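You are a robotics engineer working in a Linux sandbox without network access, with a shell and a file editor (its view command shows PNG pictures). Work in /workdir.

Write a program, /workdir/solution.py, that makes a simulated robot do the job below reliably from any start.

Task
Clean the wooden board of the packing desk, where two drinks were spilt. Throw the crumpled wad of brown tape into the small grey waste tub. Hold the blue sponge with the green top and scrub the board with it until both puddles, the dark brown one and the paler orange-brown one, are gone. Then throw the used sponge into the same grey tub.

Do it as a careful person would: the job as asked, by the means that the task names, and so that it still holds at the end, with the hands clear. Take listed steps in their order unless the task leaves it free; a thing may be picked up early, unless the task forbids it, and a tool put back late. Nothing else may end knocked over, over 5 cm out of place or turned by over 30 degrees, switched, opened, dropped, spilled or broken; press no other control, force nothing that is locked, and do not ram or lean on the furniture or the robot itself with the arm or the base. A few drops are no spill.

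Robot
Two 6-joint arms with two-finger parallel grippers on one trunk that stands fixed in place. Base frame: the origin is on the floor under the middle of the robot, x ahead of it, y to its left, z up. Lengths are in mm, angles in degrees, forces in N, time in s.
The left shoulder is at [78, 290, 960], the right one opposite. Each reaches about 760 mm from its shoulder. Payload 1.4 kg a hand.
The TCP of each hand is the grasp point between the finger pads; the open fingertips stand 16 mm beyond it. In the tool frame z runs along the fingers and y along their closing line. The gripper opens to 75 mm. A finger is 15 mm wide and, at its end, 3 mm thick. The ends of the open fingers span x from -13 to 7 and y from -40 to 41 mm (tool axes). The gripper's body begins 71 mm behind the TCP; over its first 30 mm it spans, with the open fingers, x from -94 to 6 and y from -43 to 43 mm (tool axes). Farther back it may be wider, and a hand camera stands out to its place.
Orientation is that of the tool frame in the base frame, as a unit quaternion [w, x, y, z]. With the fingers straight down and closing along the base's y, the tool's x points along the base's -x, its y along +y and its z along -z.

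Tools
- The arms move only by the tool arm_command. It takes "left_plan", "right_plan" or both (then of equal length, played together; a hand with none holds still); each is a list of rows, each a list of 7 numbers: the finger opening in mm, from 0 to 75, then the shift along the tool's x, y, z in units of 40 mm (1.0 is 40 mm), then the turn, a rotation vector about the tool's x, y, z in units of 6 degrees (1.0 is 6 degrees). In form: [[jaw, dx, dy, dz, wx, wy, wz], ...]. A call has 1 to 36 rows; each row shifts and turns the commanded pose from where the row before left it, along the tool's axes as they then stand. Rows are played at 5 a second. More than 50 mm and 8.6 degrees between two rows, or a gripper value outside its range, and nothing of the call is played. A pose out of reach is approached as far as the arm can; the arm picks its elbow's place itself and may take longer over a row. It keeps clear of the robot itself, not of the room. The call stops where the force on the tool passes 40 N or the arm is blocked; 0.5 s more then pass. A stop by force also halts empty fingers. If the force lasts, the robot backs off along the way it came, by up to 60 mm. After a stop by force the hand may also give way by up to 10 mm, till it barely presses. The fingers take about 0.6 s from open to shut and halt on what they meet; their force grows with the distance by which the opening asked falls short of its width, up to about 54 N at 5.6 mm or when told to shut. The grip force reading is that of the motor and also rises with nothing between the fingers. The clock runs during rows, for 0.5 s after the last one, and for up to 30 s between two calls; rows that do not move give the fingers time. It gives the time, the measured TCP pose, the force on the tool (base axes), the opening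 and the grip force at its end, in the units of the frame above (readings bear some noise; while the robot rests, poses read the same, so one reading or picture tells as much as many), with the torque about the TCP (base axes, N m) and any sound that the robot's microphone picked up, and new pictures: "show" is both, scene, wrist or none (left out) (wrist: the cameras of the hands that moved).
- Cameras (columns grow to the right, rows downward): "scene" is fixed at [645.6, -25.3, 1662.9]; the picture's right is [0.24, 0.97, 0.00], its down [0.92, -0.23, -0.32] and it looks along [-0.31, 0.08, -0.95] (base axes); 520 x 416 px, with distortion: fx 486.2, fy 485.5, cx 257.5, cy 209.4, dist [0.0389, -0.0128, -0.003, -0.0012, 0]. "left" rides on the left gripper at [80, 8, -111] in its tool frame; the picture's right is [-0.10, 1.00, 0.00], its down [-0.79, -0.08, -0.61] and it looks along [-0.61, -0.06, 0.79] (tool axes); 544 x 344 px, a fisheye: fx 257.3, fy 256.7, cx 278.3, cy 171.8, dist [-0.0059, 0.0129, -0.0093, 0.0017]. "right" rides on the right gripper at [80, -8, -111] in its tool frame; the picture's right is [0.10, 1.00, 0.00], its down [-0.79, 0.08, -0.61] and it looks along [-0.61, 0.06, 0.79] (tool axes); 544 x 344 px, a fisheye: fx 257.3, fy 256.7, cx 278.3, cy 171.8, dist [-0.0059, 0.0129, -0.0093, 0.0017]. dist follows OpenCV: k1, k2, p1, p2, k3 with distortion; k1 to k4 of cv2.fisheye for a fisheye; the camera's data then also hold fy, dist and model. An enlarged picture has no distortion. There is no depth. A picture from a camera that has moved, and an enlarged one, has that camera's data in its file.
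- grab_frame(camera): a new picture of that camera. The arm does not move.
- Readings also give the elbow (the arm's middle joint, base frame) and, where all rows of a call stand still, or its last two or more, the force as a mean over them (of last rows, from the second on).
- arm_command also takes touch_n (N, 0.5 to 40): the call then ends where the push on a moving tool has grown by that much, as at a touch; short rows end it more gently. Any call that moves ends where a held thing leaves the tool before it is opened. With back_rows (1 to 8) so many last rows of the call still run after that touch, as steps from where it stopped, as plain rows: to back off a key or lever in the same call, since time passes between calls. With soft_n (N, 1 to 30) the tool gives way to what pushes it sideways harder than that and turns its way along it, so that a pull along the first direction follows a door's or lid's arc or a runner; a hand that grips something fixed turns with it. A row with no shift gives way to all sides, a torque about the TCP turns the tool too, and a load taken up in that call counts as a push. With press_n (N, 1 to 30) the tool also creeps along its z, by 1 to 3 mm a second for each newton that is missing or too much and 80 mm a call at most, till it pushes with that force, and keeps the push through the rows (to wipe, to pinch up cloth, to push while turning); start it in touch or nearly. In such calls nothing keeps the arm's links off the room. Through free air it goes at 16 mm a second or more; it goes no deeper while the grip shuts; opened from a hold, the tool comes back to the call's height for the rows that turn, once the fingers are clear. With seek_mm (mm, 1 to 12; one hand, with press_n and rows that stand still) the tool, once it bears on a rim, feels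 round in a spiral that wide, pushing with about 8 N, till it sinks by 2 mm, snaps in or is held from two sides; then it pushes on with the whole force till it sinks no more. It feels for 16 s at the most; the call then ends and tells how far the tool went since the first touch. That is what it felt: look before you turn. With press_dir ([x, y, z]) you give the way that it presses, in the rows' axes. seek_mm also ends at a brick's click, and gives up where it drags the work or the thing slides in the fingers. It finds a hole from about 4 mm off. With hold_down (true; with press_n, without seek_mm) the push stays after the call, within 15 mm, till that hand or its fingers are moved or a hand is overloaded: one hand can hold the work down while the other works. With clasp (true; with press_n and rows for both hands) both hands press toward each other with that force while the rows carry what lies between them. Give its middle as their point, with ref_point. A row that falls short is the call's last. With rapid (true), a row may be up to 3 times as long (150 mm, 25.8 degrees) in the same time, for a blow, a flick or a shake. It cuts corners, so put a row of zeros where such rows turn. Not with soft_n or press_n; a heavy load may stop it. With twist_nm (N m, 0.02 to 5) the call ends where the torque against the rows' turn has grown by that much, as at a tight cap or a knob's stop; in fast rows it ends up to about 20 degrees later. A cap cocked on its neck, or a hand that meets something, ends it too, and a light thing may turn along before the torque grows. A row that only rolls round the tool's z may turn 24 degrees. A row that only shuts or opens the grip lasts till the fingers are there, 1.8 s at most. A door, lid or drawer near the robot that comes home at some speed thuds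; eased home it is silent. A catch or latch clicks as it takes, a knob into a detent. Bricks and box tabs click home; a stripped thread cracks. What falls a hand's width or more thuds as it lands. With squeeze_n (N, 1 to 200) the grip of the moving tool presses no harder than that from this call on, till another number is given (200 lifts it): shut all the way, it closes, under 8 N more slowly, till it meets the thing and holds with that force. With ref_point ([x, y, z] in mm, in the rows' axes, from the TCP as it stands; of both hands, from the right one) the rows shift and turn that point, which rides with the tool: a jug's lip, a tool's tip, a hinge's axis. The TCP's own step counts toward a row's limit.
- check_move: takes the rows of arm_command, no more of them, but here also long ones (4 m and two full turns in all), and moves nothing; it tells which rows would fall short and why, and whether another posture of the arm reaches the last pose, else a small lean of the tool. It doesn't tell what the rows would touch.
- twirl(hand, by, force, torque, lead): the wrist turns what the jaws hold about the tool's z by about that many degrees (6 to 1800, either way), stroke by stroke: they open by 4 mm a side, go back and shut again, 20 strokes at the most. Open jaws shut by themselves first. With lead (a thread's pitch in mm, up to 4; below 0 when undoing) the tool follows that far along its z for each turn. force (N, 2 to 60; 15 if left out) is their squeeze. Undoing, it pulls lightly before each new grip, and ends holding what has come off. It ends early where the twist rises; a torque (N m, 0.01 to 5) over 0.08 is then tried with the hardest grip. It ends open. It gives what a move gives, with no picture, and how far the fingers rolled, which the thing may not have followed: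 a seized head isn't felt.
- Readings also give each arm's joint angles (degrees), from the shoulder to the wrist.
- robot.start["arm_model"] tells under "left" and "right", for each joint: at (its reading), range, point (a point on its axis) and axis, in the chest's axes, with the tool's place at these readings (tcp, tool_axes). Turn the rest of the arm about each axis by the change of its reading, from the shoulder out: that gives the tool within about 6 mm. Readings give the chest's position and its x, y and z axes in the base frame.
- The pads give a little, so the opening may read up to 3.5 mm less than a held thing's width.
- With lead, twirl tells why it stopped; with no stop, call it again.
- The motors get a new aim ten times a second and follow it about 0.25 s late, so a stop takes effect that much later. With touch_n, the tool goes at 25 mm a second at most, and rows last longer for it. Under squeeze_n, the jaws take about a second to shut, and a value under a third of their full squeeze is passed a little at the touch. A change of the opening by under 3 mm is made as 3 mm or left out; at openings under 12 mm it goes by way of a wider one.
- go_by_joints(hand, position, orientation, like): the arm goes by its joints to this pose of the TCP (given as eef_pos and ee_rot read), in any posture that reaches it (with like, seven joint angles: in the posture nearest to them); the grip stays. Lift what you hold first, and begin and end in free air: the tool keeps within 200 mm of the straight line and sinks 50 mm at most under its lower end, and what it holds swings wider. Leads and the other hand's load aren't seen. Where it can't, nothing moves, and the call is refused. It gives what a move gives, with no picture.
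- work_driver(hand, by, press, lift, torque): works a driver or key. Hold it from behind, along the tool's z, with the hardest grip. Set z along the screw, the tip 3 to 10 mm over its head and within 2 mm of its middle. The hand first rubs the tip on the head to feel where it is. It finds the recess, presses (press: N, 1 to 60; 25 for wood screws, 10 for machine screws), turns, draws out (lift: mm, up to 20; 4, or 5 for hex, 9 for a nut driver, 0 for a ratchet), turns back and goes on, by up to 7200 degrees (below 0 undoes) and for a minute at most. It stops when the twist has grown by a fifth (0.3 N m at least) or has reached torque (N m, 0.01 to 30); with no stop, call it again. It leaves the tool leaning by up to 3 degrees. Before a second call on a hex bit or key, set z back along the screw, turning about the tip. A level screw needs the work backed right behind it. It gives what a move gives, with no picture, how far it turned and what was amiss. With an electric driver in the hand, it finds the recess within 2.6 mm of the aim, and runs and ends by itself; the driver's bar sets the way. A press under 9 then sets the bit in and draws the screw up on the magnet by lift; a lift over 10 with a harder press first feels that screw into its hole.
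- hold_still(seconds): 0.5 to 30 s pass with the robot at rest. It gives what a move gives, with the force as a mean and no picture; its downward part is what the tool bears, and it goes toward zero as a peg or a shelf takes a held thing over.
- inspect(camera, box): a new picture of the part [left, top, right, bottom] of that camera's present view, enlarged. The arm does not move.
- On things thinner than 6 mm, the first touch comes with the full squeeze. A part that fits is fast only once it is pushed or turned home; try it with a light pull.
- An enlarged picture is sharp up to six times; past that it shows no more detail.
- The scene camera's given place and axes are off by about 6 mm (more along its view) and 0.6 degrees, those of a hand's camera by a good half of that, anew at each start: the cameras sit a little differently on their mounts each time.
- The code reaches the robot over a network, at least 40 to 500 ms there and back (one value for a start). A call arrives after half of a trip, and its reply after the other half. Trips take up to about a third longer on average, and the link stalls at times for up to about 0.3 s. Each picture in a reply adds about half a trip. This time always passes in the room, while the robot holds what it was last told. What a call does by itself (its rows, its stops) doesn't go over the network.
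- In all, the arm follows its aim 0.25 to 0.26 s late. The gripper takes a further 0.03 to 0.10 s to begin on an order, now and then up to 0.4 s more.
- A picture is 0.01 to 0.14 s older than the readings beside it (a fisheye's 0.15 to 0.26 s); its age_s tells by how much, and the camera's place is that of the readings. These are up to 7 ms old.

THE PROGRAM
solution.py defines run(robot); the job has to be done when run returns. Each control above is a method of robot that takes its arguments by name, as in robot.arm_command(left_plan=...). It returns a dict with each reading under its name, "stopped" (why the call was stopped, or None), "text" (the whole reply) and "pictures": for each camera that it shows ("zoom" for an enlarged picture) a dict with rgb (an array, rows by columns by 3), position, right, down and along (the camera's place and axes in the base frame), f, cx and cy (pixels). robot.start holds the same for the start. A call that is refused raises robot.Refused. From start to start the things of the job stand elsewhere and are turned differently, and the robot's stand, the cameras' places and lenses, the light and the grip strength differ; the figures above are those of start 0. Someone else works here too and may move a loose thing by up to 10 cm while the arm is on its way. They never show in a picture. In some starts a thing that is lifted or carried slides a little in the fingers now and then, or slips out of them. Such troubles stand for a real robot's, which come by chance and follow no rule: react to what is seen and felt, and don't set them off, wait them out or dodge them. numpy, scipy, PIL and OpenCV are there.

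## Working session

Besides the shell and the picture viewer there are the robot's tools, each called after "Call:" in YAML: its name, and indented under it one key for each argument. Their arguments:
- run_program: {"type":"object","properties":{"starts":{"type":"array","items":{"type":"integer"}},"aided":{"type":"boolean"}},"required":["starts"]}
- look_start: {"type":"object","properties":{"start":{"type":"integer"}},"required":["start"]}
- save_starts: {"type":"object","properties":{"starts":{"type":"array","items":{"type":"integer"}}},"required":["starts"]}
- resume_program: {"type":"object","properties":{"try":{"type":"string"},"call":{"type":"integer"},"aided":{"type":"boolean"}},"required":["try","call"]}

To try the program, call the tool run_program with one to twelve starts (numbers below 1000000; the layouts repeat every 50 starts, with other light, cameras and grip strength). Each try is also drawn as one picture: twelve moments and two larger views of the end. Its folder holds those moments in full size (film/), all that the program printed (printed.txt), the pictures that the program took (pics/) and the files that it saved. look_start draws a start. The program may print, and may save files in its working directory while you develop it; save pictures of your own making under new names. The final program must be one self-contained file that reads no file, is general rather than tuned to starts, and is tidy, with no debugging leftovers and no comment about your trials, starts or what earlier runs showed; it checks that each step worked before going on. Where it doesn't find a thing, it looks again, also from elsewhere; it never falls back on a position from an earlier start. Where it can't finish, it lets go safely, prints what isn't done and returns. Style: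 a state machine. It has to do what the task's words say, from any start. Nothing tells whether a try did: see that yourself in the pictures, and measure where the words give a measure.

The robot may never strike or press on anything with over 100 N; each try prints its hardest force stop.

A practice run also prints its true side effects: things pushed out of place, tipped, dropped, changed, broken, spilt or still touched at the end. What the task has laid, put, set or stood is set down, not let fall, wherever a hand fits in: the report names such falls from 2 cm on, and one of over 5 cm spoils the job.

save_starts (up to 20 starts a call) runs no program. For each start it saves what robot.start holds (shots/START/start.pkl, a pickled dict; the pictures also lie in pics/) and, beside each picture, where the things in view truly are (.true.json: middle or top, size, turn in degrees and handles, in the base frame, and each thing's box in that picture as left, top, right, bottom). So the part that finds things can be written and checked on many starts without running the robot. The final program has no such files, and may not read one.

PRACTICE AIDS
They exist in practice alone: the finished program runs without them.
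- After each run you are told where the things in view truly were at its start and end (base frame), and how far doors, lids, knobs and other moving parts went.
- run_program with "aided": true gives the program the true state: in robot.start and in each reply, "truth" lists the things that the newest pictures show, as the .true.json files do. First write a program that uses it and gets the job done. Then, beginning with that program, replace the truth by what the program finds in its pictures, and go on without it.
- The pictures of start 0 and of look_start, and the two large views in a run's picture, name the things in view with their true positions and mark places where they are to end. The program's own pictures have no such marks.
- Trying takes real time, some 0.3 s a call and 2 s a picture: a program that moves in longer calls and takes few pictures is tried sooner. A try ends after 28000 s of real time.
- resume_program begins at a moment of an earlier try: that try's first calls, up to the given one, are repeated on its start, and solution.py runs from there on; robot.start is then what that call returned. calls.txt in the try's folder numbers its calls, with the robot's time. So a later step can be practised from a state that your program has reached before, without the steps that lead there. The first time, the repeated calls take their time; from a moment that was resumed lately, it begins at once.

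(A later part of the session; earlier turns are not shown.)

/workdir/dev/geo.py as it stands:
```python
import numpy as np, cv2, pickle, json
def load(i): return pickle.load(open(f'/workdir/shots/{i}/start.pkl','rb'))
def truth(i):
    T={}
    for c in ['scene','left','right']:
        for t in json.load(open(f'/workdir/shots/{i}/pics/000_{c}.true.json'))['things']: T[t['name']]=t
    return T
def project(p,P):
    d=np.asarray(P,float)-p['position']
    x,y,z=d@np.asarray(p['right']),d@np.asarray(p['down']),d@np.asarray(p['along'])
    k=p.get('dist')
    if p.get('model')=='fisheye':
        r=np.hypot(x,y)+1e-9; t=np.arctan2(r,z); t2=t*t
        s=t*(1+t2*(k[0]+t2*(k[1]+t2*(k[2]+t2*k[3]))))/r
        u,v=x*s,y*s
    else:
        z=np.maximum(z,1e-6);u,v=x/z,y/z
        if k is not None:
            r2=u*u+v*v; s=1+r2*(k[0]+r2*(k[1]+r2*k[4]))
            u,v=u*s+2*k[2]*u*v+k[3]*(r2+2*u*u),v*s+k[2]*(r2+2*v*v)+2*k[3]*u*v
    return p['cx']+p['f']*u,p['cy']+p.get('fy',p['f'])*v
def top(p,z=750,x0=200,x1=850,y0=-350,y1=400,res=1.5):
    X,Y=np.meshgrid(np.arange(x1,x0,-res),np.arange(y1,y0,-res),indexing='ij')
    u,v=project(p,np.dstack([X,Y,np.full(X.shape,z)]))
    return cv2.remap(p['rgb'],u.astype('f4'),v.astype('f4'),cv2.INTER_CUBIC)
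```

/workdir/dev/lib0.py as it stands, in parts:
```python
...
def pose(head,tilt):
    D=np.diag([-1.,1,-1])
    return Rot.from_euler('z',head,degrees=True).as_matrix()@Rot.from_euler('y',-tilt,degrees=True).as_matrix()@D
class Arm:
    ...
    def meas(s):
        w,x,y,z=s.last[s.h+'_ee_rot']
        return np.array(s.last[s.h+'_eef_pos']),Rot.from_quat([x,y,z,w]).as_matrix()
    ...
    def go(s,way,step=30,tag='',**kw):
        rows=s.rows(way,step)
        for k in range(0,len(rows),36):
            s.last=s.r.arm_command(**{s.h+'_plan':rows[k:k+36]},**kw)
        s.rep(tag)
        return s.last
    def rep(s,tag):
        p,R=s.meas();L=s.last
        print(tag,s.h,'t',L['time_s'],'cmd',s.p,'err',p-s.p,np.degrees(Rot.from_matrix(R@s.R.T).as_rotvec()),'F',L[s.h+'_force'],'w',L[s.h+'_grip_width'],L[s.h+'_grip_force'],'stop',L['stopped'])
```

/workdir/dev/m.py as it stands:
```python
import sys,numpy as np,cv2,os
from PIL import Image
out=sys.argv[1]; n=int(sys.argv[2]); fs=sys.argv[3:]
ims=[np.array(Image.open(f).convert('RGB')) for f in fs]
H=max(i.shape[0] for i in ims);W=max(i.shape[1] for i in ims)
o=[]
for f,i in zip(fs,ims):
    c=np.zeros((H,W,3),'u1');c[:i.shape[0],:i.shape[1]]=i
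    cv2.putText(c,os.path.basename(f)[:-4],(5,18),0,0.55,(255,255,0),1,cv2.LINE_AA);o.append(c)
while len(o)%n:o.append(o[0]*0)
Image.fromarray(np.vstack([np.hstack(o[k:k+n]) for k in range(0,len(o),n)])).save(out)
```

View /workdir/view/a.png

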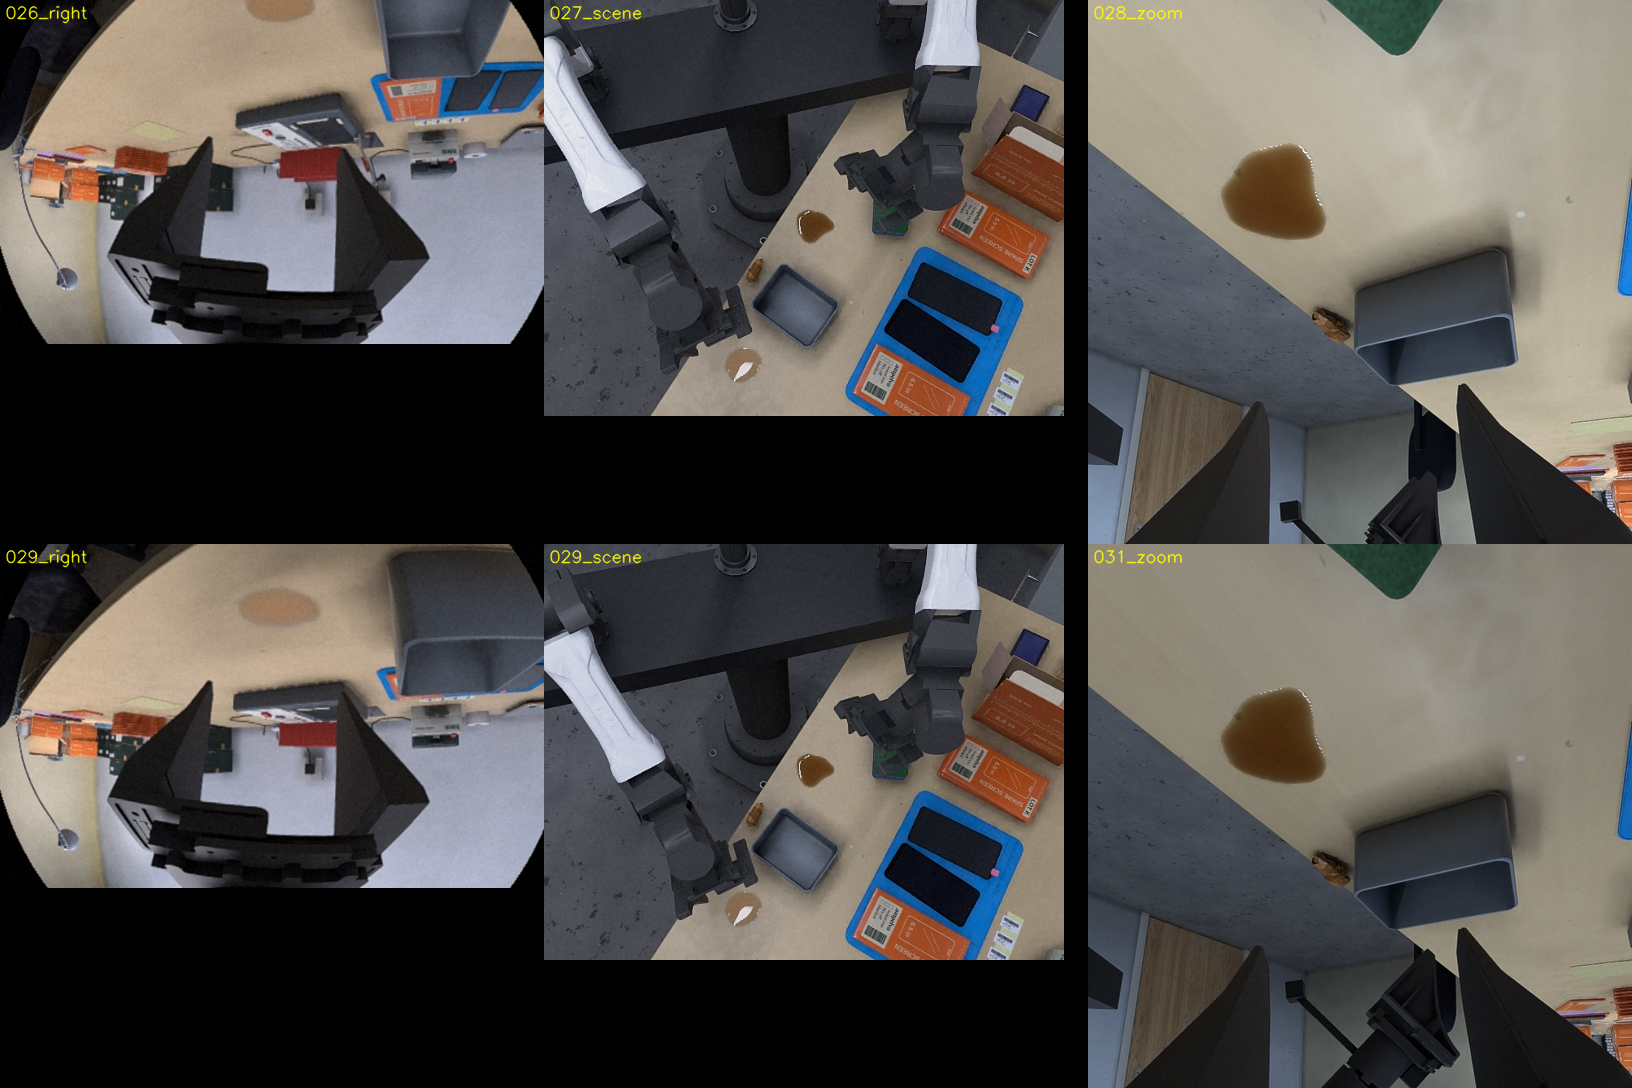

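```bash
cd /workdir; cat >> dev/lib0.py <<'E'
def project(p,P):
    d=np.asarray(P,float)-p['position']
    x,y,z=d@np.asarray(p['right']),d@np.asarray(p['down']),d@np.asarray(p['along'])
    return p['cx']+p['f']*x/z,p['cy']+p.get('fy',p['f'])*y/z
def zoom(robot,P,h=45):
    u,v=project(robot.start['pictures']['scene'],P)
    return robot.inspect(camera='scene',box=[int(max(0,u-h)),int(max(0,v-h)),int(min(520,u+h)),int(min(416,v+h))])
def tr(rep,name):
    t=rep['truth']
    if isinstance(t,dict): t=t.get('things') or [x for c in t.values() for x in (c['things'] if isinstance(c,dict) else c)]
    for x in t:
        if x['name']==name: return x
def sync(A):
    A.p,A.R=A.meas()
E
cat dev/lib0.py > solution.py; cat >> solution.py <<'E'
def run(robot):
    R=Arm(robot,'right');L=Arm(robot,'left')
    print(type(robot.start['truth']), str(robot.start['truth'])[:200])
    G=pose(-19,25)
    L.go([([402,207,900],G),([402,207,830],G)],tag='hover',show='both')
    L.go([([402,207,778],G)],step=10,tag='down',show='both')
    L.jaw=0
    L.go([(L.p,None)]*5,tag='shut',show='both',squeeze_n=15)
    print(L.last['text']);print(tr(L.last,'sponge'))
    L.go([([402,207,830],G)],step=10,tag='up',show='both')
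    print(tr(L.last,'sponge'))
    D=np.array([393.,55,0])
    L.go([(D+[0,0,830],G),(D+[0,0,795],G)],tag='over')
    L.go([(D+[0,0,760],G)],step=3,tag='touch',touch_n=4,show='both');print(L.last['text']);print(tr(L.last,'sponge'))
    sync(L)
    L.go([(L.p,None)]*8,tag='press',press_n=5,press_dir=(L.R.T@[0,0,-1]).tolist(),show='both');print(L.last['text']);print(tr(L.last,'sponge'))
    sync(L);z=L.p[2]
    L.go([(D+[0,0,830],G),([402,207,850],G)],tag='away'); zoom(robot,D+[0,0,750])
    u=np.array([np.cos(np.radians(-19)),np.sin(np.radians(-19)),0])
    for k in range(4):
        L.go([(D+[0,0,830],G),(D+[0,0,z+2],G)],tag='over')
        c=L.p.copy()
        L.go([(c,None)]*4+[(c+20*u,None),(c-20*u,None),(c,None)],step=10,tag='rub',press_n=5,press_dir=(L.R.T@[0,0,-1]).tolist(),show='wrist');print(tr(L.last,'sponge'))
        sync(L)
        L.go([(D+[0,0,830],G),([402,207,850],G)],tag='away'); zoom(robot,D+[0,0,750])
E
```

```text
(no output)
```

Call:
run_program:
  starts: [0]
  aided: true

```text
start 0: the program ran to its end; ended at 54 s after 25 calls; force stops 0; side effects: sponge is still touched; picture: runs/004_start0/film.png
truly, at the start (base frame, mm): tape wad middle [454.0, -75.0, 760.0], turned 140.0 degrees; desk waste tub middle [542.0, -17.0, 780.0], turned -50.0 degrees; sponge middle [402.0, 207.0, 766.0]; near dust flap of the y-series carton middle [312.0, 419.0, 867.0], turned to 142.0 degrees (shut 0.0, open 150.0); y-series carton tuck flap middle [436.0, 452.0, 957.0], turned to 18.0 degrees (shut 4.0, open 90.0); y-series carton lid middle [437.0, 451.0, 904.0], turned to 100.0 degrees (shut 0.0, open 175.0); lot k pouch middle [493.0, 385.0, 772.0]; lot k pouch middle [492.0, 384.0, 763.0]; lot k pouch middle [490.0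, 382.0, 754.0]; protective film middle [597.0, 278.0, 756.0], its own corners [[516.0, 239.0, 756.0], [568.0, 194.0, 756.0], [672.0, 313.0, 756.0], [619.0, 358.0, 756.0]], 100% lying open; filmed phone screen middle [594.0, 276.0, 754.0], turned -41.0 degrees; tuck-top y-series carton middle [396.0, 495.0, 801.0], turned -47.0 degrees; bare phone screen middle [655.0, 210.0, 754.0], turned -48.0 degrees; silicone work mat middle [668.0, 216.0, 751.0], turned -44.0 degrees
truly, at the end (base frame, mm): tape wad middle [454.0, -75.0, 760.0], turned 140.0 degrees; desk waste tub middle [542.0, -17.0, 780.0], turned -50.0 degrees; sponge middle [402.0, 214.0, 812.0]; lot k pouch middle [493.0, 385.0, 772.0]; lot k pouch middle [492.0, 384.0, 763.0]; lot k pouch middle [490.0, 382.0, 754.0]; filmed phone screen middle [594.0, 276.0, 754.0], turned -41.0 degrees; protective film middle [597.0, 278.0, 756.0], its own corners [[516.0, 239.0, 756.0], [568.0, 194.0, 756.0], [672.0, 313.0, 756.0], [619.0, 358.0, 756.0]], 100% lying open; near dust flap of the y-series carton middle [312.0, 419.0, 867.0], turned to 142.0 degrees (shut 0.0, open 150.0); y-series carton lid middle [437.0, 451.0, 904.0], turned to 100.0 degrees (shut 0.0, open 175.0); bare phone screen middle [655.0, 210.0, 754.0], turned -48.0 degrees; y-series carton tuck flap middle [436.0, 452.0, 957.0], turned to 18.0 degrees (shut 4.0, open 90.0); silicone work mat middle [668.0, 216.0, 751.0], turned -44.0 degrees; tuck-top y-series carton middle [396.0, 495.0, 801.0], turned -47.0 degrees; lot h pouch middle [735.0, 144.0, 756.0]; barcode label middle [755.0, 324.0, 751.0], turned -43.0 degrees
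truly, parts that move: near dust flap of the y-series carton turns from 0 (shut) to 150 (open) degrees: 142 at the start, 142 to 142 on the way, 142 at the end; y-series carton tuck flap turns from 4 (shut) to 90 (open) degrees: 18 at the start, 18 to 18 on the way, 18 at the end; y-series carton lid turns from 0 (shut) to 175 (open) degrees: 100 at the start, 100 to 100 on the way, 100 at the end
 -100.0]
chest position: [-0.1, 0.1, 959.9]
chest axes: [[1.0, 0.0, 0.0001], [0.0, 1.0, 0.0], [-0.0001, 0.0, 1.0]]
{'name': 'sponge', 'centre': [399.0, 66.0, 767.0], 'corners': [[448.0, 82.0, 756.0], [369.0, 111.0, 756.0], [349.0, 50.0, 754.0], [427.0, 23.0, 753.0]], 'top_z': 784.0}
away left t 20.6 cmd [402. 207. 850.] err [ -0.5  -2.9 -13.8] [0.3 0.5 0.3] F [3.7, -1.9, -1.6] w 31.8 9.6 stop None
over left t 23.0 cmd [393.   55.  785.1] err [ 1.1 -2.6 -0.3] [-0.6 -0.2 -0.3] F [-2.1, 2.1, 6.3] w 32.0 9.9 stop None
rub left t 26.6 cmd [393.   55.  785.1] err [ 2.2 -3.  -6. ] [-0.7 -1.4  0.2] F [-5.6, 4.4, 9.3] w 32.3 11.9 stop None
{'name': 'sponge', 'centre': [397.0, 66.0, 766.0], 'corners': [[447.0, 82.0, 755.0], [367.0, 110.0, 755.0], [348.0, 50.0, 753.0], [426.0, 23.0, 766.0]], 'top_z': 783.0}
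away left t 28.9 cmd [402. 207. 850.] err [  0.2   2.1 -18.3] [ 0.9  1.3 -0.1] F [5.3, -2.0, -0.2] w 31.8 9.1 stop None
over left t 31.3 cmd [393.   55.  785.1] err [-0.7  0.2 -2.5] [ 0.1  1.  -0.5] F [-2.1, 1.0, 7.3] w 32.1 10.2 stop None
rub left t 34.9 cmd [393.   55.  785.1] err [-0.3 -0.7 -6.4] [ 0.   0.1 -0.2] F [-7.6, 5.0, 9.7] w 32.3 12.0 stop None
{'name': 'sponge', 'centre': [395.0, 68.0, 766.0], 'corners': [[444.0, 84.0, 755.0], [365.0, 113.0, 755.0], [345.0, 53.0, 754.0], [423.0, 25.0, 766.0]], 'top_z': 783.0}
away left t 37.2 cmd [402. 207. 850.] err [  1.4   3.2 -18. ] [1.2 1.6 0.1] F [5.1, -2.2, -1.9] w 31.8 9.5 stop None
over left t 39.6 cmd [393.   55.  785.1] err [-0.8  2.1 -3.2] [ 0.1  1.1 -0.5] F [-1.8, 1.4, 8.5] w 32.1 10.9 stop None
rub left t 43.2 cmd [393.   55.  785.1] err [-0.7  2.2 -6. ] [-0.   0.1  0. ] F [-7.5, 4.4, 9.6] w 32.3 11.4 stop None
{'name': 'sponge', 'centre': [395.0, 71.0, 766.0], 'corners': [[444.0, 87.0, 755.0], [364.0, 115.0, 755.0], [345.0, 55.0, 754.0], [423.0, 28.0, 766.0]], 'top_z': 783.0}
away left t 45.5 cmd [402. 207. 850.] err [ -1.2   1.  -18.2] [1.  1.6 0.3] F [3.7, -0.6, -0.1] w 31.8 9.3 stop None
over left t 47.9 cmd [393.   55.  785.1] err [-0.7  0.9 -3.2] [ 0.2  1.  -0.3] F [-2.5, 1.3, 8.5] w 32.1 10.8 stop None
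rub left t 51.5 cmd [393.   55.  785.1] err [-0.1  0.6 -6.4] [0.2 0.  0.2] F [-5.5, 4.3, 8.4] w 32.3 11.6 stop None
{'name': 'sponge', 'centre': [395.0, 69.0, 766.0], 'corners': [[445.0, 85.0, 755.0], [365.0, 113.0, 755.0], [345.0, 54.0, 754.0], [424.0, 27.0, 766.0]], 'top_z': 783.0}
away left t 53.8 cmd [402. 207. 850.] err [  0.1   1.4 -17.6] [1.  1.4 0.2] F [4.5, -2.1, -1.5] w 31.8 9.3 stop None
```

```bash
cd /workdir/runs/004_start0; grep -v '^left_\|^chest\|^right_' printed.txt | head -24 | cut -c1-250; ls pics | grep png | tr '\n' ' '; cd pics; python3 /workdir/dev/m.py /workdir/view/a.png 3 00[1234]_left.png 00[67]_left.png *zoom.png 007_scene.png
```

```text
<class 'list'> [{'name': 'tape wad', 'centre': [454.0, -75.0, 760.0], 'size': [50.0, 26.0, 20.0], 'yaw': 140.0, 'tilt': 2, 'foot_top_z': [749.0, 771.0]}, {'name': 'desk waste tub', 'centre': [542.0, -17.0, 780.0], '
hover left t 2.5 cmd [402. 207. 830.] err [ 2.5 -0.8  5.3] [-0.  -0.5  0.1] F [0.6, -1.5, 3.0] w 75.0 0.1 stop None
down left t 4.4 cmd [402. 207. 778.] err [ 1.3 -0.7  5.1] [ 0.  -0.4  0. ] F [0.0, -0.3, 2.0] w 75.0 0.1 stop None
shut left t 9.4 cmd [402. 207. 778.] err [ 2.5 -1.2  4.5] [-0.  -0.8  0. ] F [0.6, -0.3, 3.4] w 35.9 9.7 stop None
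time_s: 9.4
left joints allow a turn about the tool's z of: [120.0, -120.0]
{'name': 'sponge', 'centre': [404.0, 211.0, 766.0], 'corners': [[454.0, 227.0, 755.0], [373.0, 255.0, 754.0], [354.0, 195.0, 754.0], [434.0, 168.0, 754.0]], 'top_z': 783.0}
up left t 11.3 cmd [402. 207. 830.] err [-4.7  0.9 -5. ] [0.5 1.  0.1] F [-0.6, -1.2, -3.0] w 31.8 9.6 stop None
{'name': 'sponge', 'centre': [396.0, 213.0, 804.0], 'corners': [[445.0, 230.0, 793.0], [367.0, 257.0, 793.0], [347.0, 196.0, 793.0], [424.0, 169.0, 791.0]], 'top_z': 824.0}
over left t 13.6 cmd [393.  55. 795.] err [ 1.7 -1.7  5.4] [-0.7 -0.2 -0.4] F [-0.3, 1.7, 2.8] w 31.8 9.4 stop None
touch left t 15.9 cmd [393.  55. 760.] err [ 2.3 -2.1 27.2] [-0.7 -0.2 -0.4] F [-1.1, -0.4, 1.1] w 32.0 10.1 stop stopped in row 8 (left hand): the force on the tool changed by as much as was asked; the commanded pose now lies on the row's line, as f
time_s: 15.9
left joints allow a turn about the tool's z of: [140.0, -100.0]
stopped in row 8 (left hand): the force on the tool changed by as much as was asked; the commanded pose now lies on the row's line, as far along as the tool got
{'name': 'sponge', 'centre': [398.0, 67.0, 768.0], 'corners': [[447.0, 84.0, 758.0], [369.0, 111.0, 756.0], [348.0, 51.0, 755.0], [426.0, 23.0, 755.0]], 'top_z': 786.0}
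press left t 18.2 cmd [395.3  52.9 787.2] err [ 1.5 -1.1 -4.1] [-0.2 -0.2  0.1] F [-1.7, 1.4, 5.9] w 32.1 10.5 stop None
time_s: 18.2
left joints allow a turn about the tool's z of: [140.0, -100.0]
{'name': 'sponge', 'centre': [399.0, 66.0, 767.0], 'corners': [[448.0, 82.0, 756.0], [369.0, 111.0, 756.0], [349.0, 50.0, 754.0], [427.0, 23.0, 753.0]], 'top_z': 784.0}
away left t 20.6 cmd [402. 207. 850.] err [ -0.5  -2.9 -13.8] [0.3 0.5 0.3] F [3.7, -1.9, -1.6] w 31.8 9.6 stop None
over left t 23.0 cmd [393.   55.  785.1] err [ 1.1 -2.6 -0.3] [-0.6 -0.2 -0.3] F [-2.1, 2.1, 6.3] w 32.0 9.9 stop None
rub left t 26.6 cmd [393.   55.  785.1] err [ 2.2 -3.  -6. ] [-0.7 -1.4  0.2] F [-5.6, 4.4, 9.3] w 32.3 11.9 stop None
{'name': 'sponge', 'centre': [397.0, 66.0, 766.0], 'corners': [[447.0, 82.0, 755.0], [367.0, 110.0, 755.0], [348.0, 50.0, 753.0], [426.0, 23.0, 766.0]], 'top_z': 783.0}
away left t 28.9 cmd [402. 207. 850.] err [  0.2   2.1 -18.3] [ 0.9  1.3 -0.1] F [5.3, -2.0, -0.2] w 31.8 9.1 stop None
000_left.png 000_right.png 000_scene.png 001_left.png 001_scene.png 002_left.png 002_scene.png 003_left.png 003_scene.png 004_left.png 004_scene.png 006_left.png 006_scene.png 007_left.png 007_scene.png 009_zoom.png 011_left.png 014_zoom.png 016_left.png 019_zoom.png 021_left.png 024_zoom.png 026_left.png 029_zoom.png 
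```

View /workdir/view/a.png

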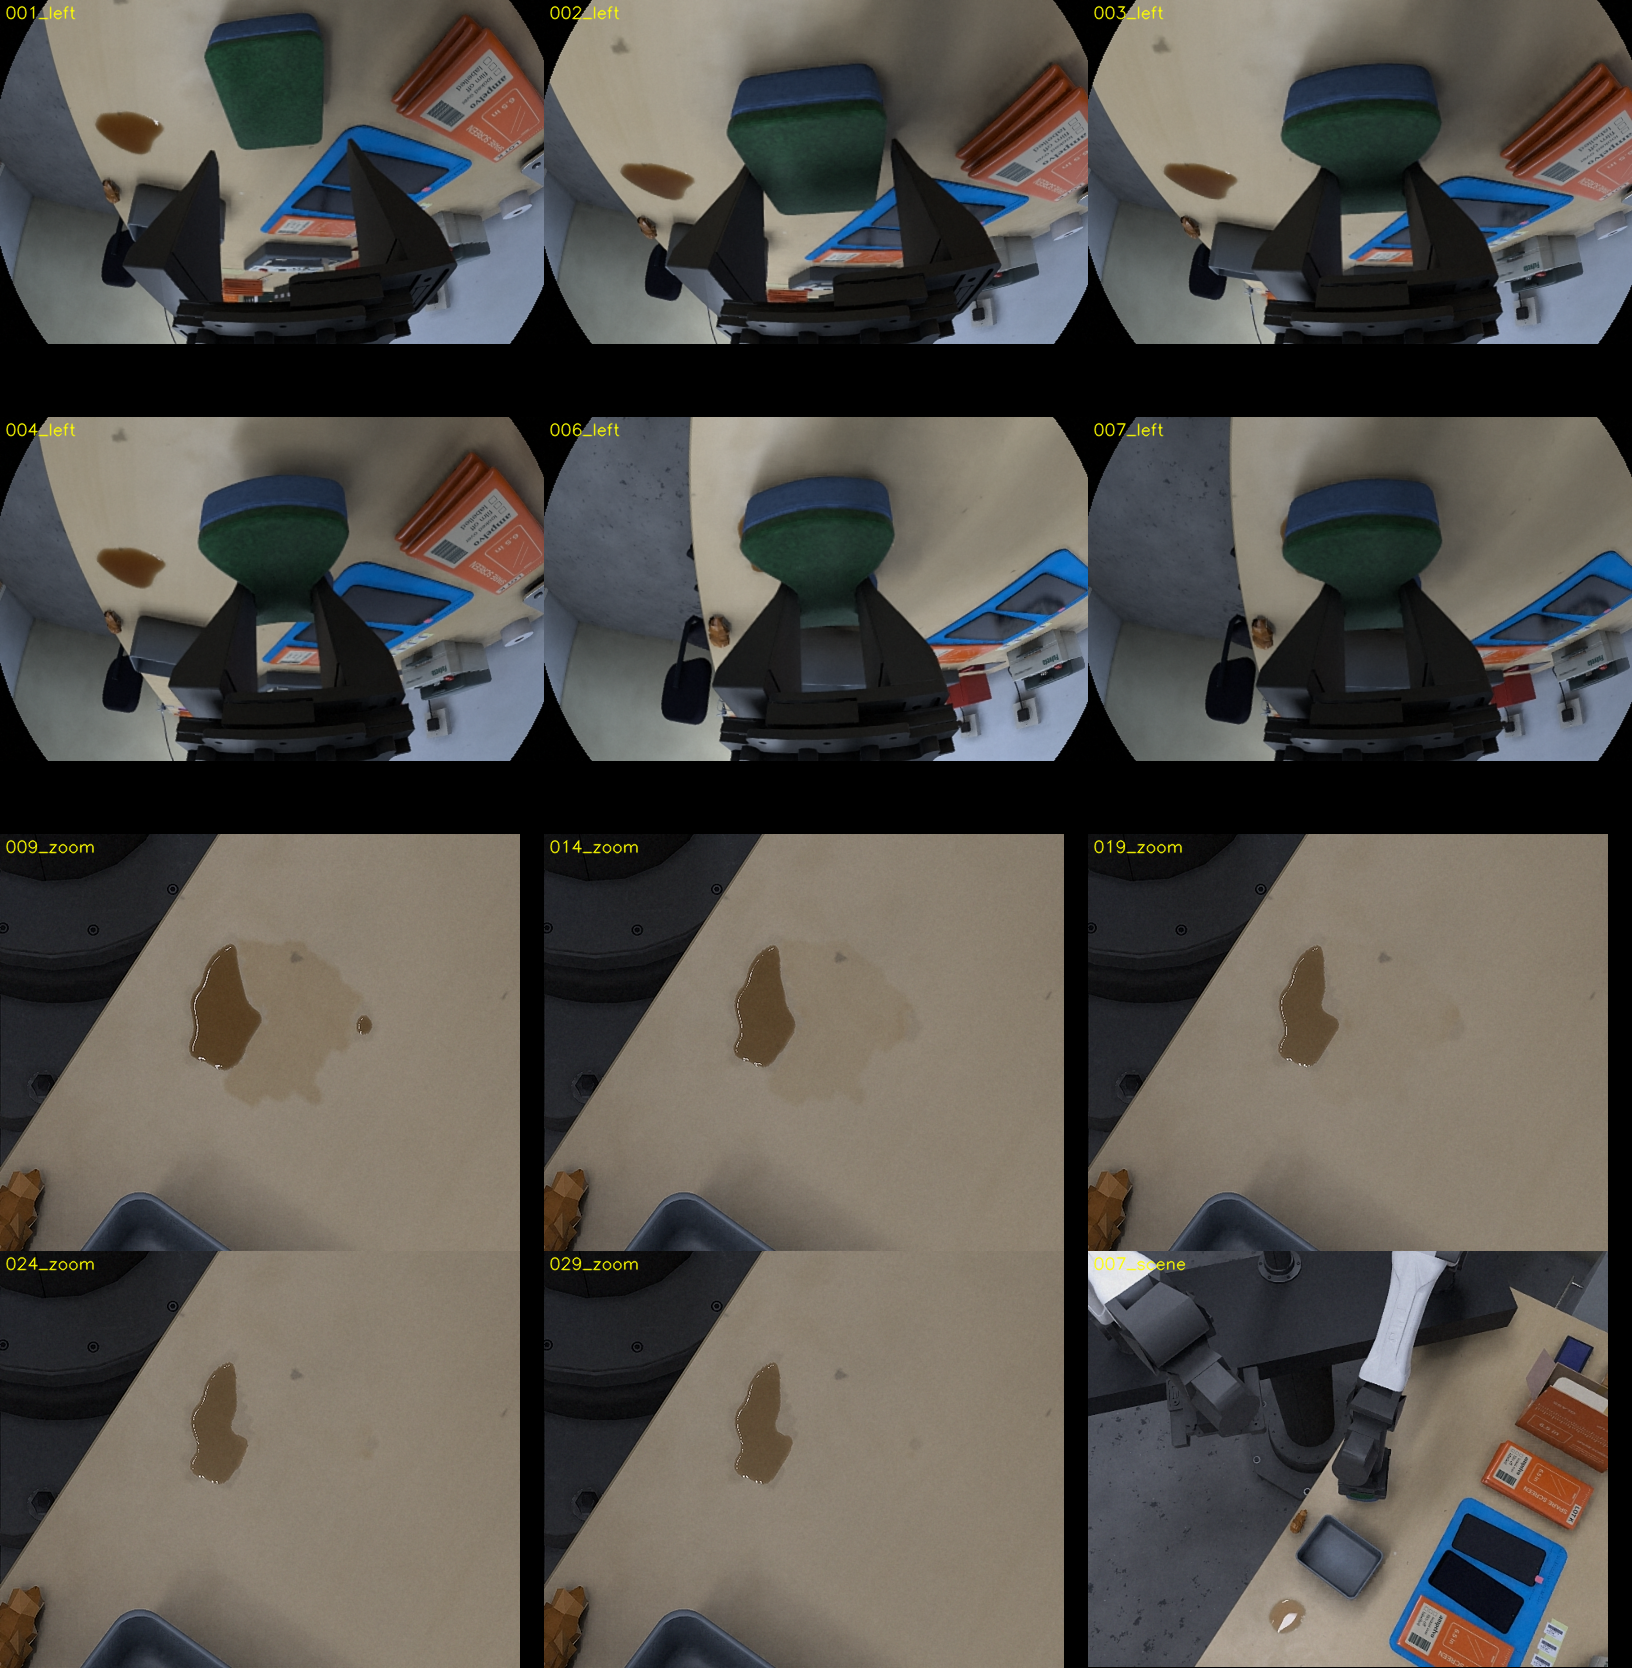

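```bash
cd /workdir; cat dev/lib0.py > solution.py; cat >> solution.py <<'E'
def run(robot):
    R=Arm(robot,'right');L=Arm(robot,'left')
    # side and front views of the right gripper from the left camera
    R.go([([400,-100,960],pose(0,20))],tag='r')
    L.go([([380,60,950],pose(-90,45))],tag='l',show='wrist')
    robot.inspect(camera='left',box=[140,80,420,300])
    R.go([([400,-120,960],pose(90,20))],tag='r')
    robot.inspect(camera='left',box=[140,80,420,300])
    L.go([([300,300,1000],pose(0,20))],tag='l')
    for j in (75,40,0):
        R.jaw=j
        R.go([([400,-120,960],pose(20,10))],tag='r')
        R.go([(R.p,None)]*4,show='wrist')
        robot.inspect(camera='right',box=[90,120,450,344])
E
```

```text
(no output)
```

Call:
run_program:
  starts: [0]
  aided: true

```text
start 0: the program ran to its end; ended at 24 s after 15 calls; force stops 0; side effects: none; picture: runs/005_start0/film.png
truly, at the start (base frame, mm): tape wad middle [454.0, -75.0, 760.0], turned 140.0 degrees; desk waste tub middle [542.0, -17.0, 780.0], turned -50.0 degrees; sponge middle [402.0, 207.0, 766.0]; near dust flap of the y-series carton middle [312.0, 419.0, 867.0], turned to 142.0 degrees (shut 0.0, open 150.0); y-series carton tuck flap middle [436.0, 452.0, 957.0], turned to 18.0 degrees (shut 4.0, open 90.0); y-series carton lid middle [437.0, 451.0, 904.0], turned to 100.0 degrees (shut 0.0, open 175.0); lot k pouch middle [493.0, 385.0, 772.0]; lot k pouch middle [492.0, 384.0, 763.0]; lot k pouch middle [490.0, 382.0, 754.0]; protective film middle [597.0, 278.0, 756.0], its own corners [[516.0, 239.0, 756.0], [568.0, 194.0, 756.0], [672.0, 313.0, 756.0], [619.0, 358.0, 756.0]], 100% lying open; filmed phone screen middle [594.0, 276.0, 754.0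], turned -41.0 degrees; tuck-top y-series carton middle [396.0, 495.0, 801.0], turned -47.0 degrees; bare phone screen middle [655.0, 210.0, 754.0], turned -48.0 degrees; silicone work mat middle [668.0, 216.0, 751.0], turned -44.0 degrees
truly, at the end (base frame, mm): tape wad middle [454.0, -75.0, 760.0], turned 140.0 degrees; desk waste tub middle [542.0, -17.0, 780.0], turned -50.0 degrees; sponge middle [402.0, 207.0, 766.0]; near dust flap of the y-series carton middle [312.0, 419.0, 867.0], turned to 142.0 degrees (shut 0.0, open 150.0); y-series carton tuck flap middle [436.0, 452.0, 957.0], turned to 18.0 degrees (shut 4.0, open 90.0); y-series carton lid middle [437.0, 451.0, 904.0], turned to 100.0 degrees (shut 0.0, open 175.0); tuck-top y-series carton middle [396.0, 495.0, 801.0], turned -47.0 degrees; lot k pouch middle [493.0, 385.0, 772.0]; lot k pouch middle [492.0, 384.0, 763.0]; lot k pouch middle [490.0, 382.0, 754.0]; ink pad middle [247.0, 559.0, 756.0], turned -45.0 degrees; protective film middle [597.0, 278.0, 756.0], its own corners [[516.0, 239.0, 756.0], [568.0, 194.0, 756.0], [672.0, 313.0, 756.0], [619.0, 358.0, 756.0]], 100% lying open; filmed phone screen middle [594.0, 276.0, 754.0], turned -41.0 degrees; rubber stamp middle [311.0, 622.0, 789.0], turned -45.0 degrees; bare phone screen middle [655.0, 210.0, 754.0], turned -48.0 degrees
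truly, parts that move: near dust flap of the y-series carton turns from 0 (shut) to 150 (open) degrees: 142 at the start, 142 to 142 on the way, 142 at the end; y-series carton tuck flap turns from 4 (shut) to 90 (open) degrees: 18 at the start, 18 to 18 on the way, 18 at the end; y-series carton lid turns from 0 (shut) to 175 (open) degrees: 100 at the start, 100 to 100 on the way, 100 at the end
r right t 1.5 cmd [ 400. -100.  960.] err [ 0.3 -2.9  5.3] [ 0.6 -0.3 -0.1] F [0.4, -1.6, 2.0] w 75.0 0.1 stop None
l left t 5.5 cmd [380.  60. 950.] err [-0.7  0.4  0.6] [ 0.5 -0.1  0.1] F [-5.6, 0.5, -2.4] w 75.0 0.0 stop None
r right t 9.5 cmd [ 400. -120.  960.] err [-0.8  0.8  1.1] [-0.2 -0.2 -0.4] F [-3.2, -0.4, -0.4] w 75.0 0.0 stop None
l left t 13.6 cmd [ 300.  300. 1000.] err [-0.5 -0.9 -1.3] [-0.2  0.7 -0.7] F [1.8, -1.4, -0.6] w 75.0 0.0 stop None
r right t 16.7 cmd [ 400. -120.  960.] err [-0.2 -1.2  1.8] [ 0.2 -0.1  0.5] F [-7.2, -6.0, -3.4] w 75.0 0.0 stop None
 right t 18.1 cmd [ 400. -120.  960.] err [ 0.  -1.3  1.9] [ 0.2 -0.2  0.4] F [-4.0, -2.6, -2.3] w 75.0 0.0 stop None
r right t 19.4 cmd [ 400. -120.  960.] err [ 0.  -1.1  1.9] [ 0.1 -0.2  0.1] F [-2.8, -2.2, -1.1] w 40.0 0.0 stop None
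 right t 20.8 cmd [ 400. -120.  960.] err [ 0.  -1.1  1.9] [ 0.1 -0.2  0.1] F [-3.2, -2.1, -1.7] w 40.0 0.1 stop None
r right t 22.2 cmd [ 400. -120.  960.] err [ 0.  -0.9  1.9] [ 0.1 -0.2  0.1] F [-2.9, -1.9, -1.0] w 0.0 41.3 stop None
 right t 23.7 cmd [ 400. -120.  960.] err [ 0.  -0.8  1.9] [ 0.1 -0.2  0.1] F [-2.1, -1.3, 0.0] w 0.0 41.6 stop None
```

```bash
cd /workdir/runs/005_start0/pics; python3 /workdir/dev/m.py /workdir/view/a.png 3 *zoom.png 002_left.png; for f in *zoom.json; do echo $f; cat $f; echo; done
```

```text
004_zoom.json
{"position": [387.2, 195.9, 972.6], "right": [0.9952, -0.0679, 0.0699], "down": [-0.0785, -0.1318, 0.9882], "along": [-0.0578, -0.989, -0.1366], "f": 405.1, "cx": 267.7, "cy": 231.8, "age_s": 0.198}
006_zoom.json
{"position": [387.4, 195.9, 972.7], "right": [0.9952, -0.0677, 0.0703], "down": [-0.0788, -0.1316, 0.9882], "along": [-0.0576, -0.989, -0.1363], "f": 405.1, "cx": 267.7, "cy": 231.8, "age_s": 0.184}
011_zoom.json
{"position": [310.7, -163.7, 1056.1], "right": [-0.4365, 0.8996, -0.0145], "down": [0.5974, 0.3019, 0.7429], "along": [0.6727, 0.3156, -0.6692], "f": 257.8, "cx": 291.5, "cy": 170.7, "age_s": 0.185}
015_zoom.json
{"position": [310.4, -162.9, 1055.9], "right": [-0.4323, 0.9016, -0.0159], "down": [0.598, 0.2998, 0.7433], "along": [0.6751, 0.3118, -0.6687], "f": 257.8, "cx": 291.5, "cy": 170.7, "age_s": 0.189}
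018_zoom.json
{"position": [310.4, -162.8, 1055.9], "right": [-0.4326, 0.9014, -0.0142], "down": [0.5984, 0.2989, 0.7433], "along": [0.6744, 0.313, -0.6688], "f": 257.8, "cx": 291.5, "cy": 170.7, "age_s": 0.18}
```

View /workdir/view/a.png

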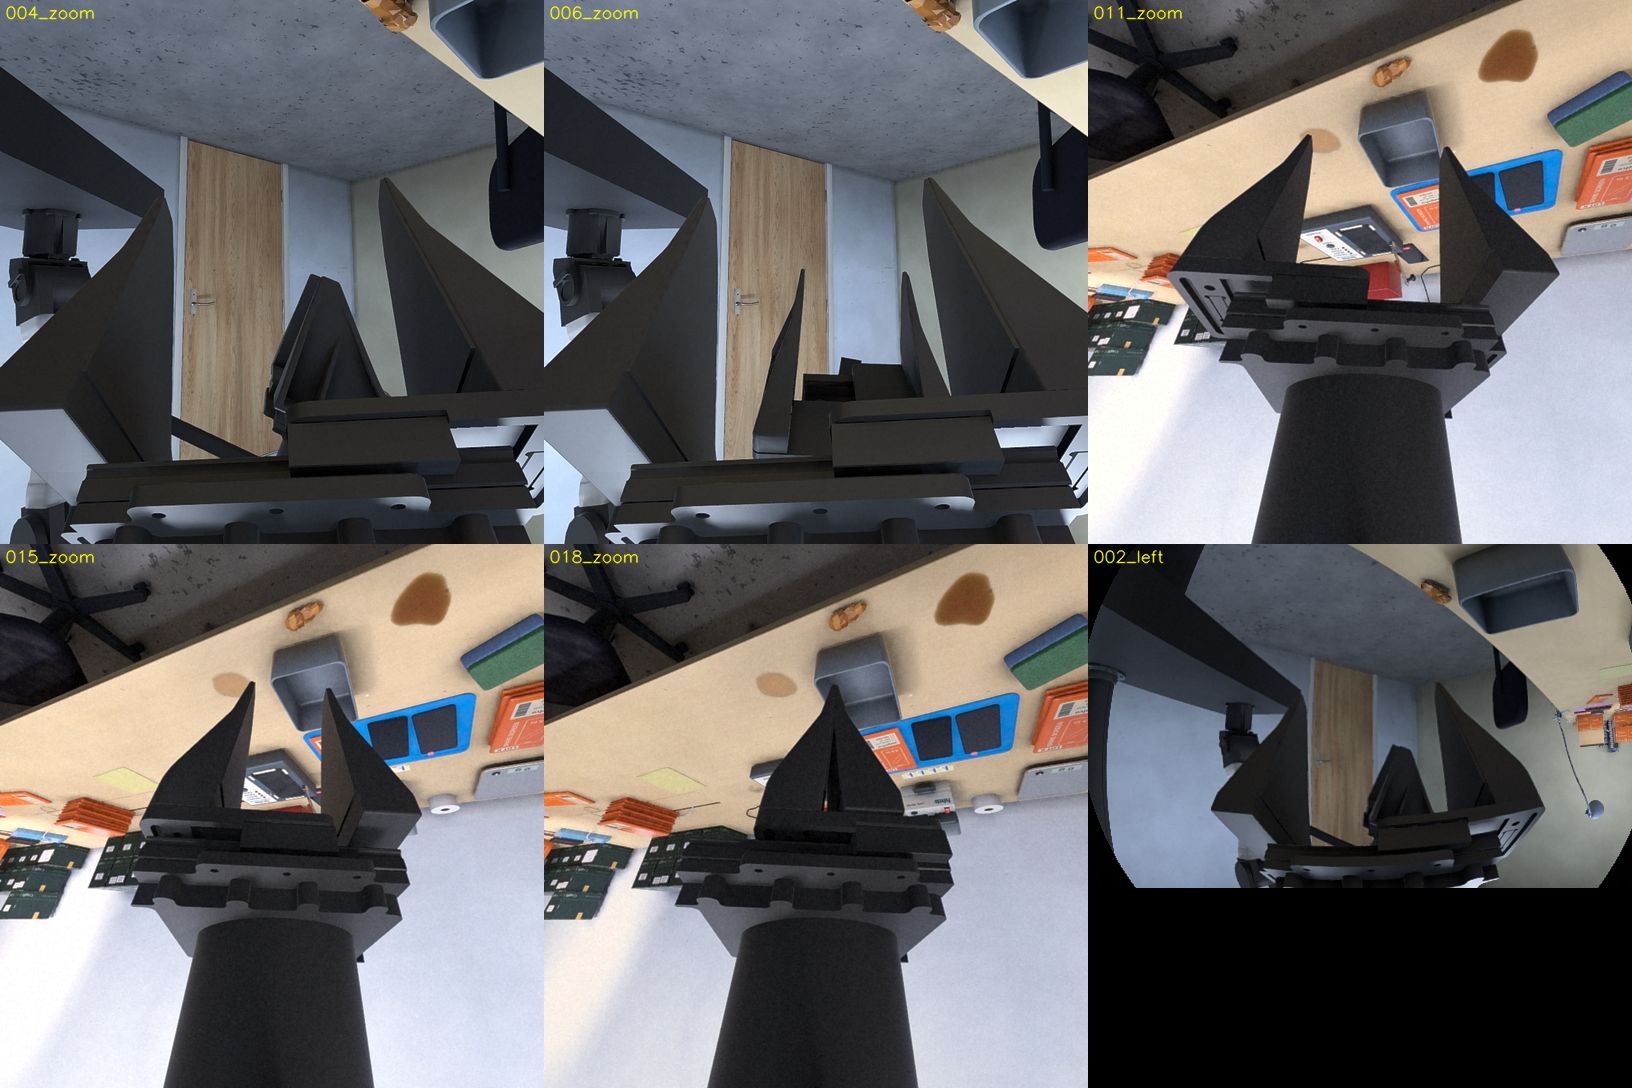

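```bash
cd /workdir/dev; cat > col.py <<'E'
from geo import *
from PIL import Image
ims=[]
for i in range(40):
    p=load(i)['pictures']['scene'];T=truth(i)
    im=top(p,res=2).astype(float)+4
    L=np.log(im); rg=L[...,0]-L[...,1]; gb=L[...,1]-L[...,2]
    m=(im.min(2)>90)&(im.max(2)<250)&(rg>0)&(rg<.3)&(gb>.05)&(gb<.45)
    w=np.median(L[m],0)
    def at(P,r=1):
        u,v=project(p,P);u,v=int(round(u)),int(round(v))
        c=np.log(np.median(p['rgb'][v-r:v+r+1,u-r:u+r+1].reshape(-1,3),0)+4.)-w
        return f'{c[0]-c[1]:5.2f} {c[1]-c[2]:5.2f} {c[1]:5.2f}'
    if i%3==1: print(i,np.exp(w).round(),'wad',at(T['tape wad']['centre']),'| tub',at(T['desk waste tub']['centre'],3),'| sp',at(np.add(T['sponge']['centre'],[0,0,16]),3))
    f=np.dstack([128+(rg-w[0]+w[1])*200,128+(L[...,1]-w[1])*60,128+(gb-w[1]+w[2])*200]).clip(0,255).astype('u1')
    if i in (1,3,10,11,15,17,18,21,23,24,33,38): ims.append(f)
Image.fromarray(np.vstack([np.hstack(ims[k:k+4]) for k in range(0,len(ims),4)])).save('../view/a.png')
E
python3 col.py
```

```text
1 [176. 160. 140.] wad  0.36  0.48 -0.77 | tub -0.15 -0.24 -0.27 | sp -0.70  0.21 -0.86
4 [166. 152. 131.] wad  0.35  0.48 -0.48 | tub -0.16 -0.28 -0.18 | sp -0.67  0.16 -0.65
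7 [196. 178. 154.] wad  0.02  0.02 -0.19 | tub -0.16 -0.25 -0.43 | sp -0.66  0.18 -0.91
10 [230. 222. 207.] wad  0.29  0.39 -0.35 | tub -0.19 -0.29 -0.22 | sp -0.68  0.16 -0.71
13 [181. 173. 161.] wad  0.20  0.27 -0.36 | tub -0.17 -0.26 -0.48 | sp -0.70  0.21 -0.81
16 [182. 171. 154.] wad  0.33  0.45 -0.62 | tub -0.15 -0.24 -0.23 | sp -0.67  0.20 -0.80
19 [189. 176. 160.] wad  0.10  0.07 -0.27 | tub -0.19 -0.29 -0.39 | sp -0.64  0.16 -0.84
22 [164. 156. 146.] wad  0.30  0.40 -0.60 | tub -0.17 -0.26 -0.30 | sp -0.67  0.17 -0.85
25 [186. 182. 169.] wad  0.28  0.42 -0.68 | tub -0.16 -0.24 -0.14 | sp -0.70  0.18 -0.67
28 [190. 179. 163.] wad  0.33  0.45 -0.65 | tub -0.19 -0.28 -0.36 | sp -0.70  0.18 -0.86
31 [174. 166. 155.] wad  0.08  0.08 -0.21 | tub -0.20 -0.28 -0.51 | sp -0.69  0.18 -0.81
34 [182. 167. 144.] wad  0.25  0.37 -0.45 | tub -0.17 -0.28 -0.29 | sp -0.65  0.15 -0.77
37 [143. 133. 112.] wad  0.09  0.10 -0.23 | tub -0.30 -0.37 -0.04 | sp -0.86  0.08 -0.67
```

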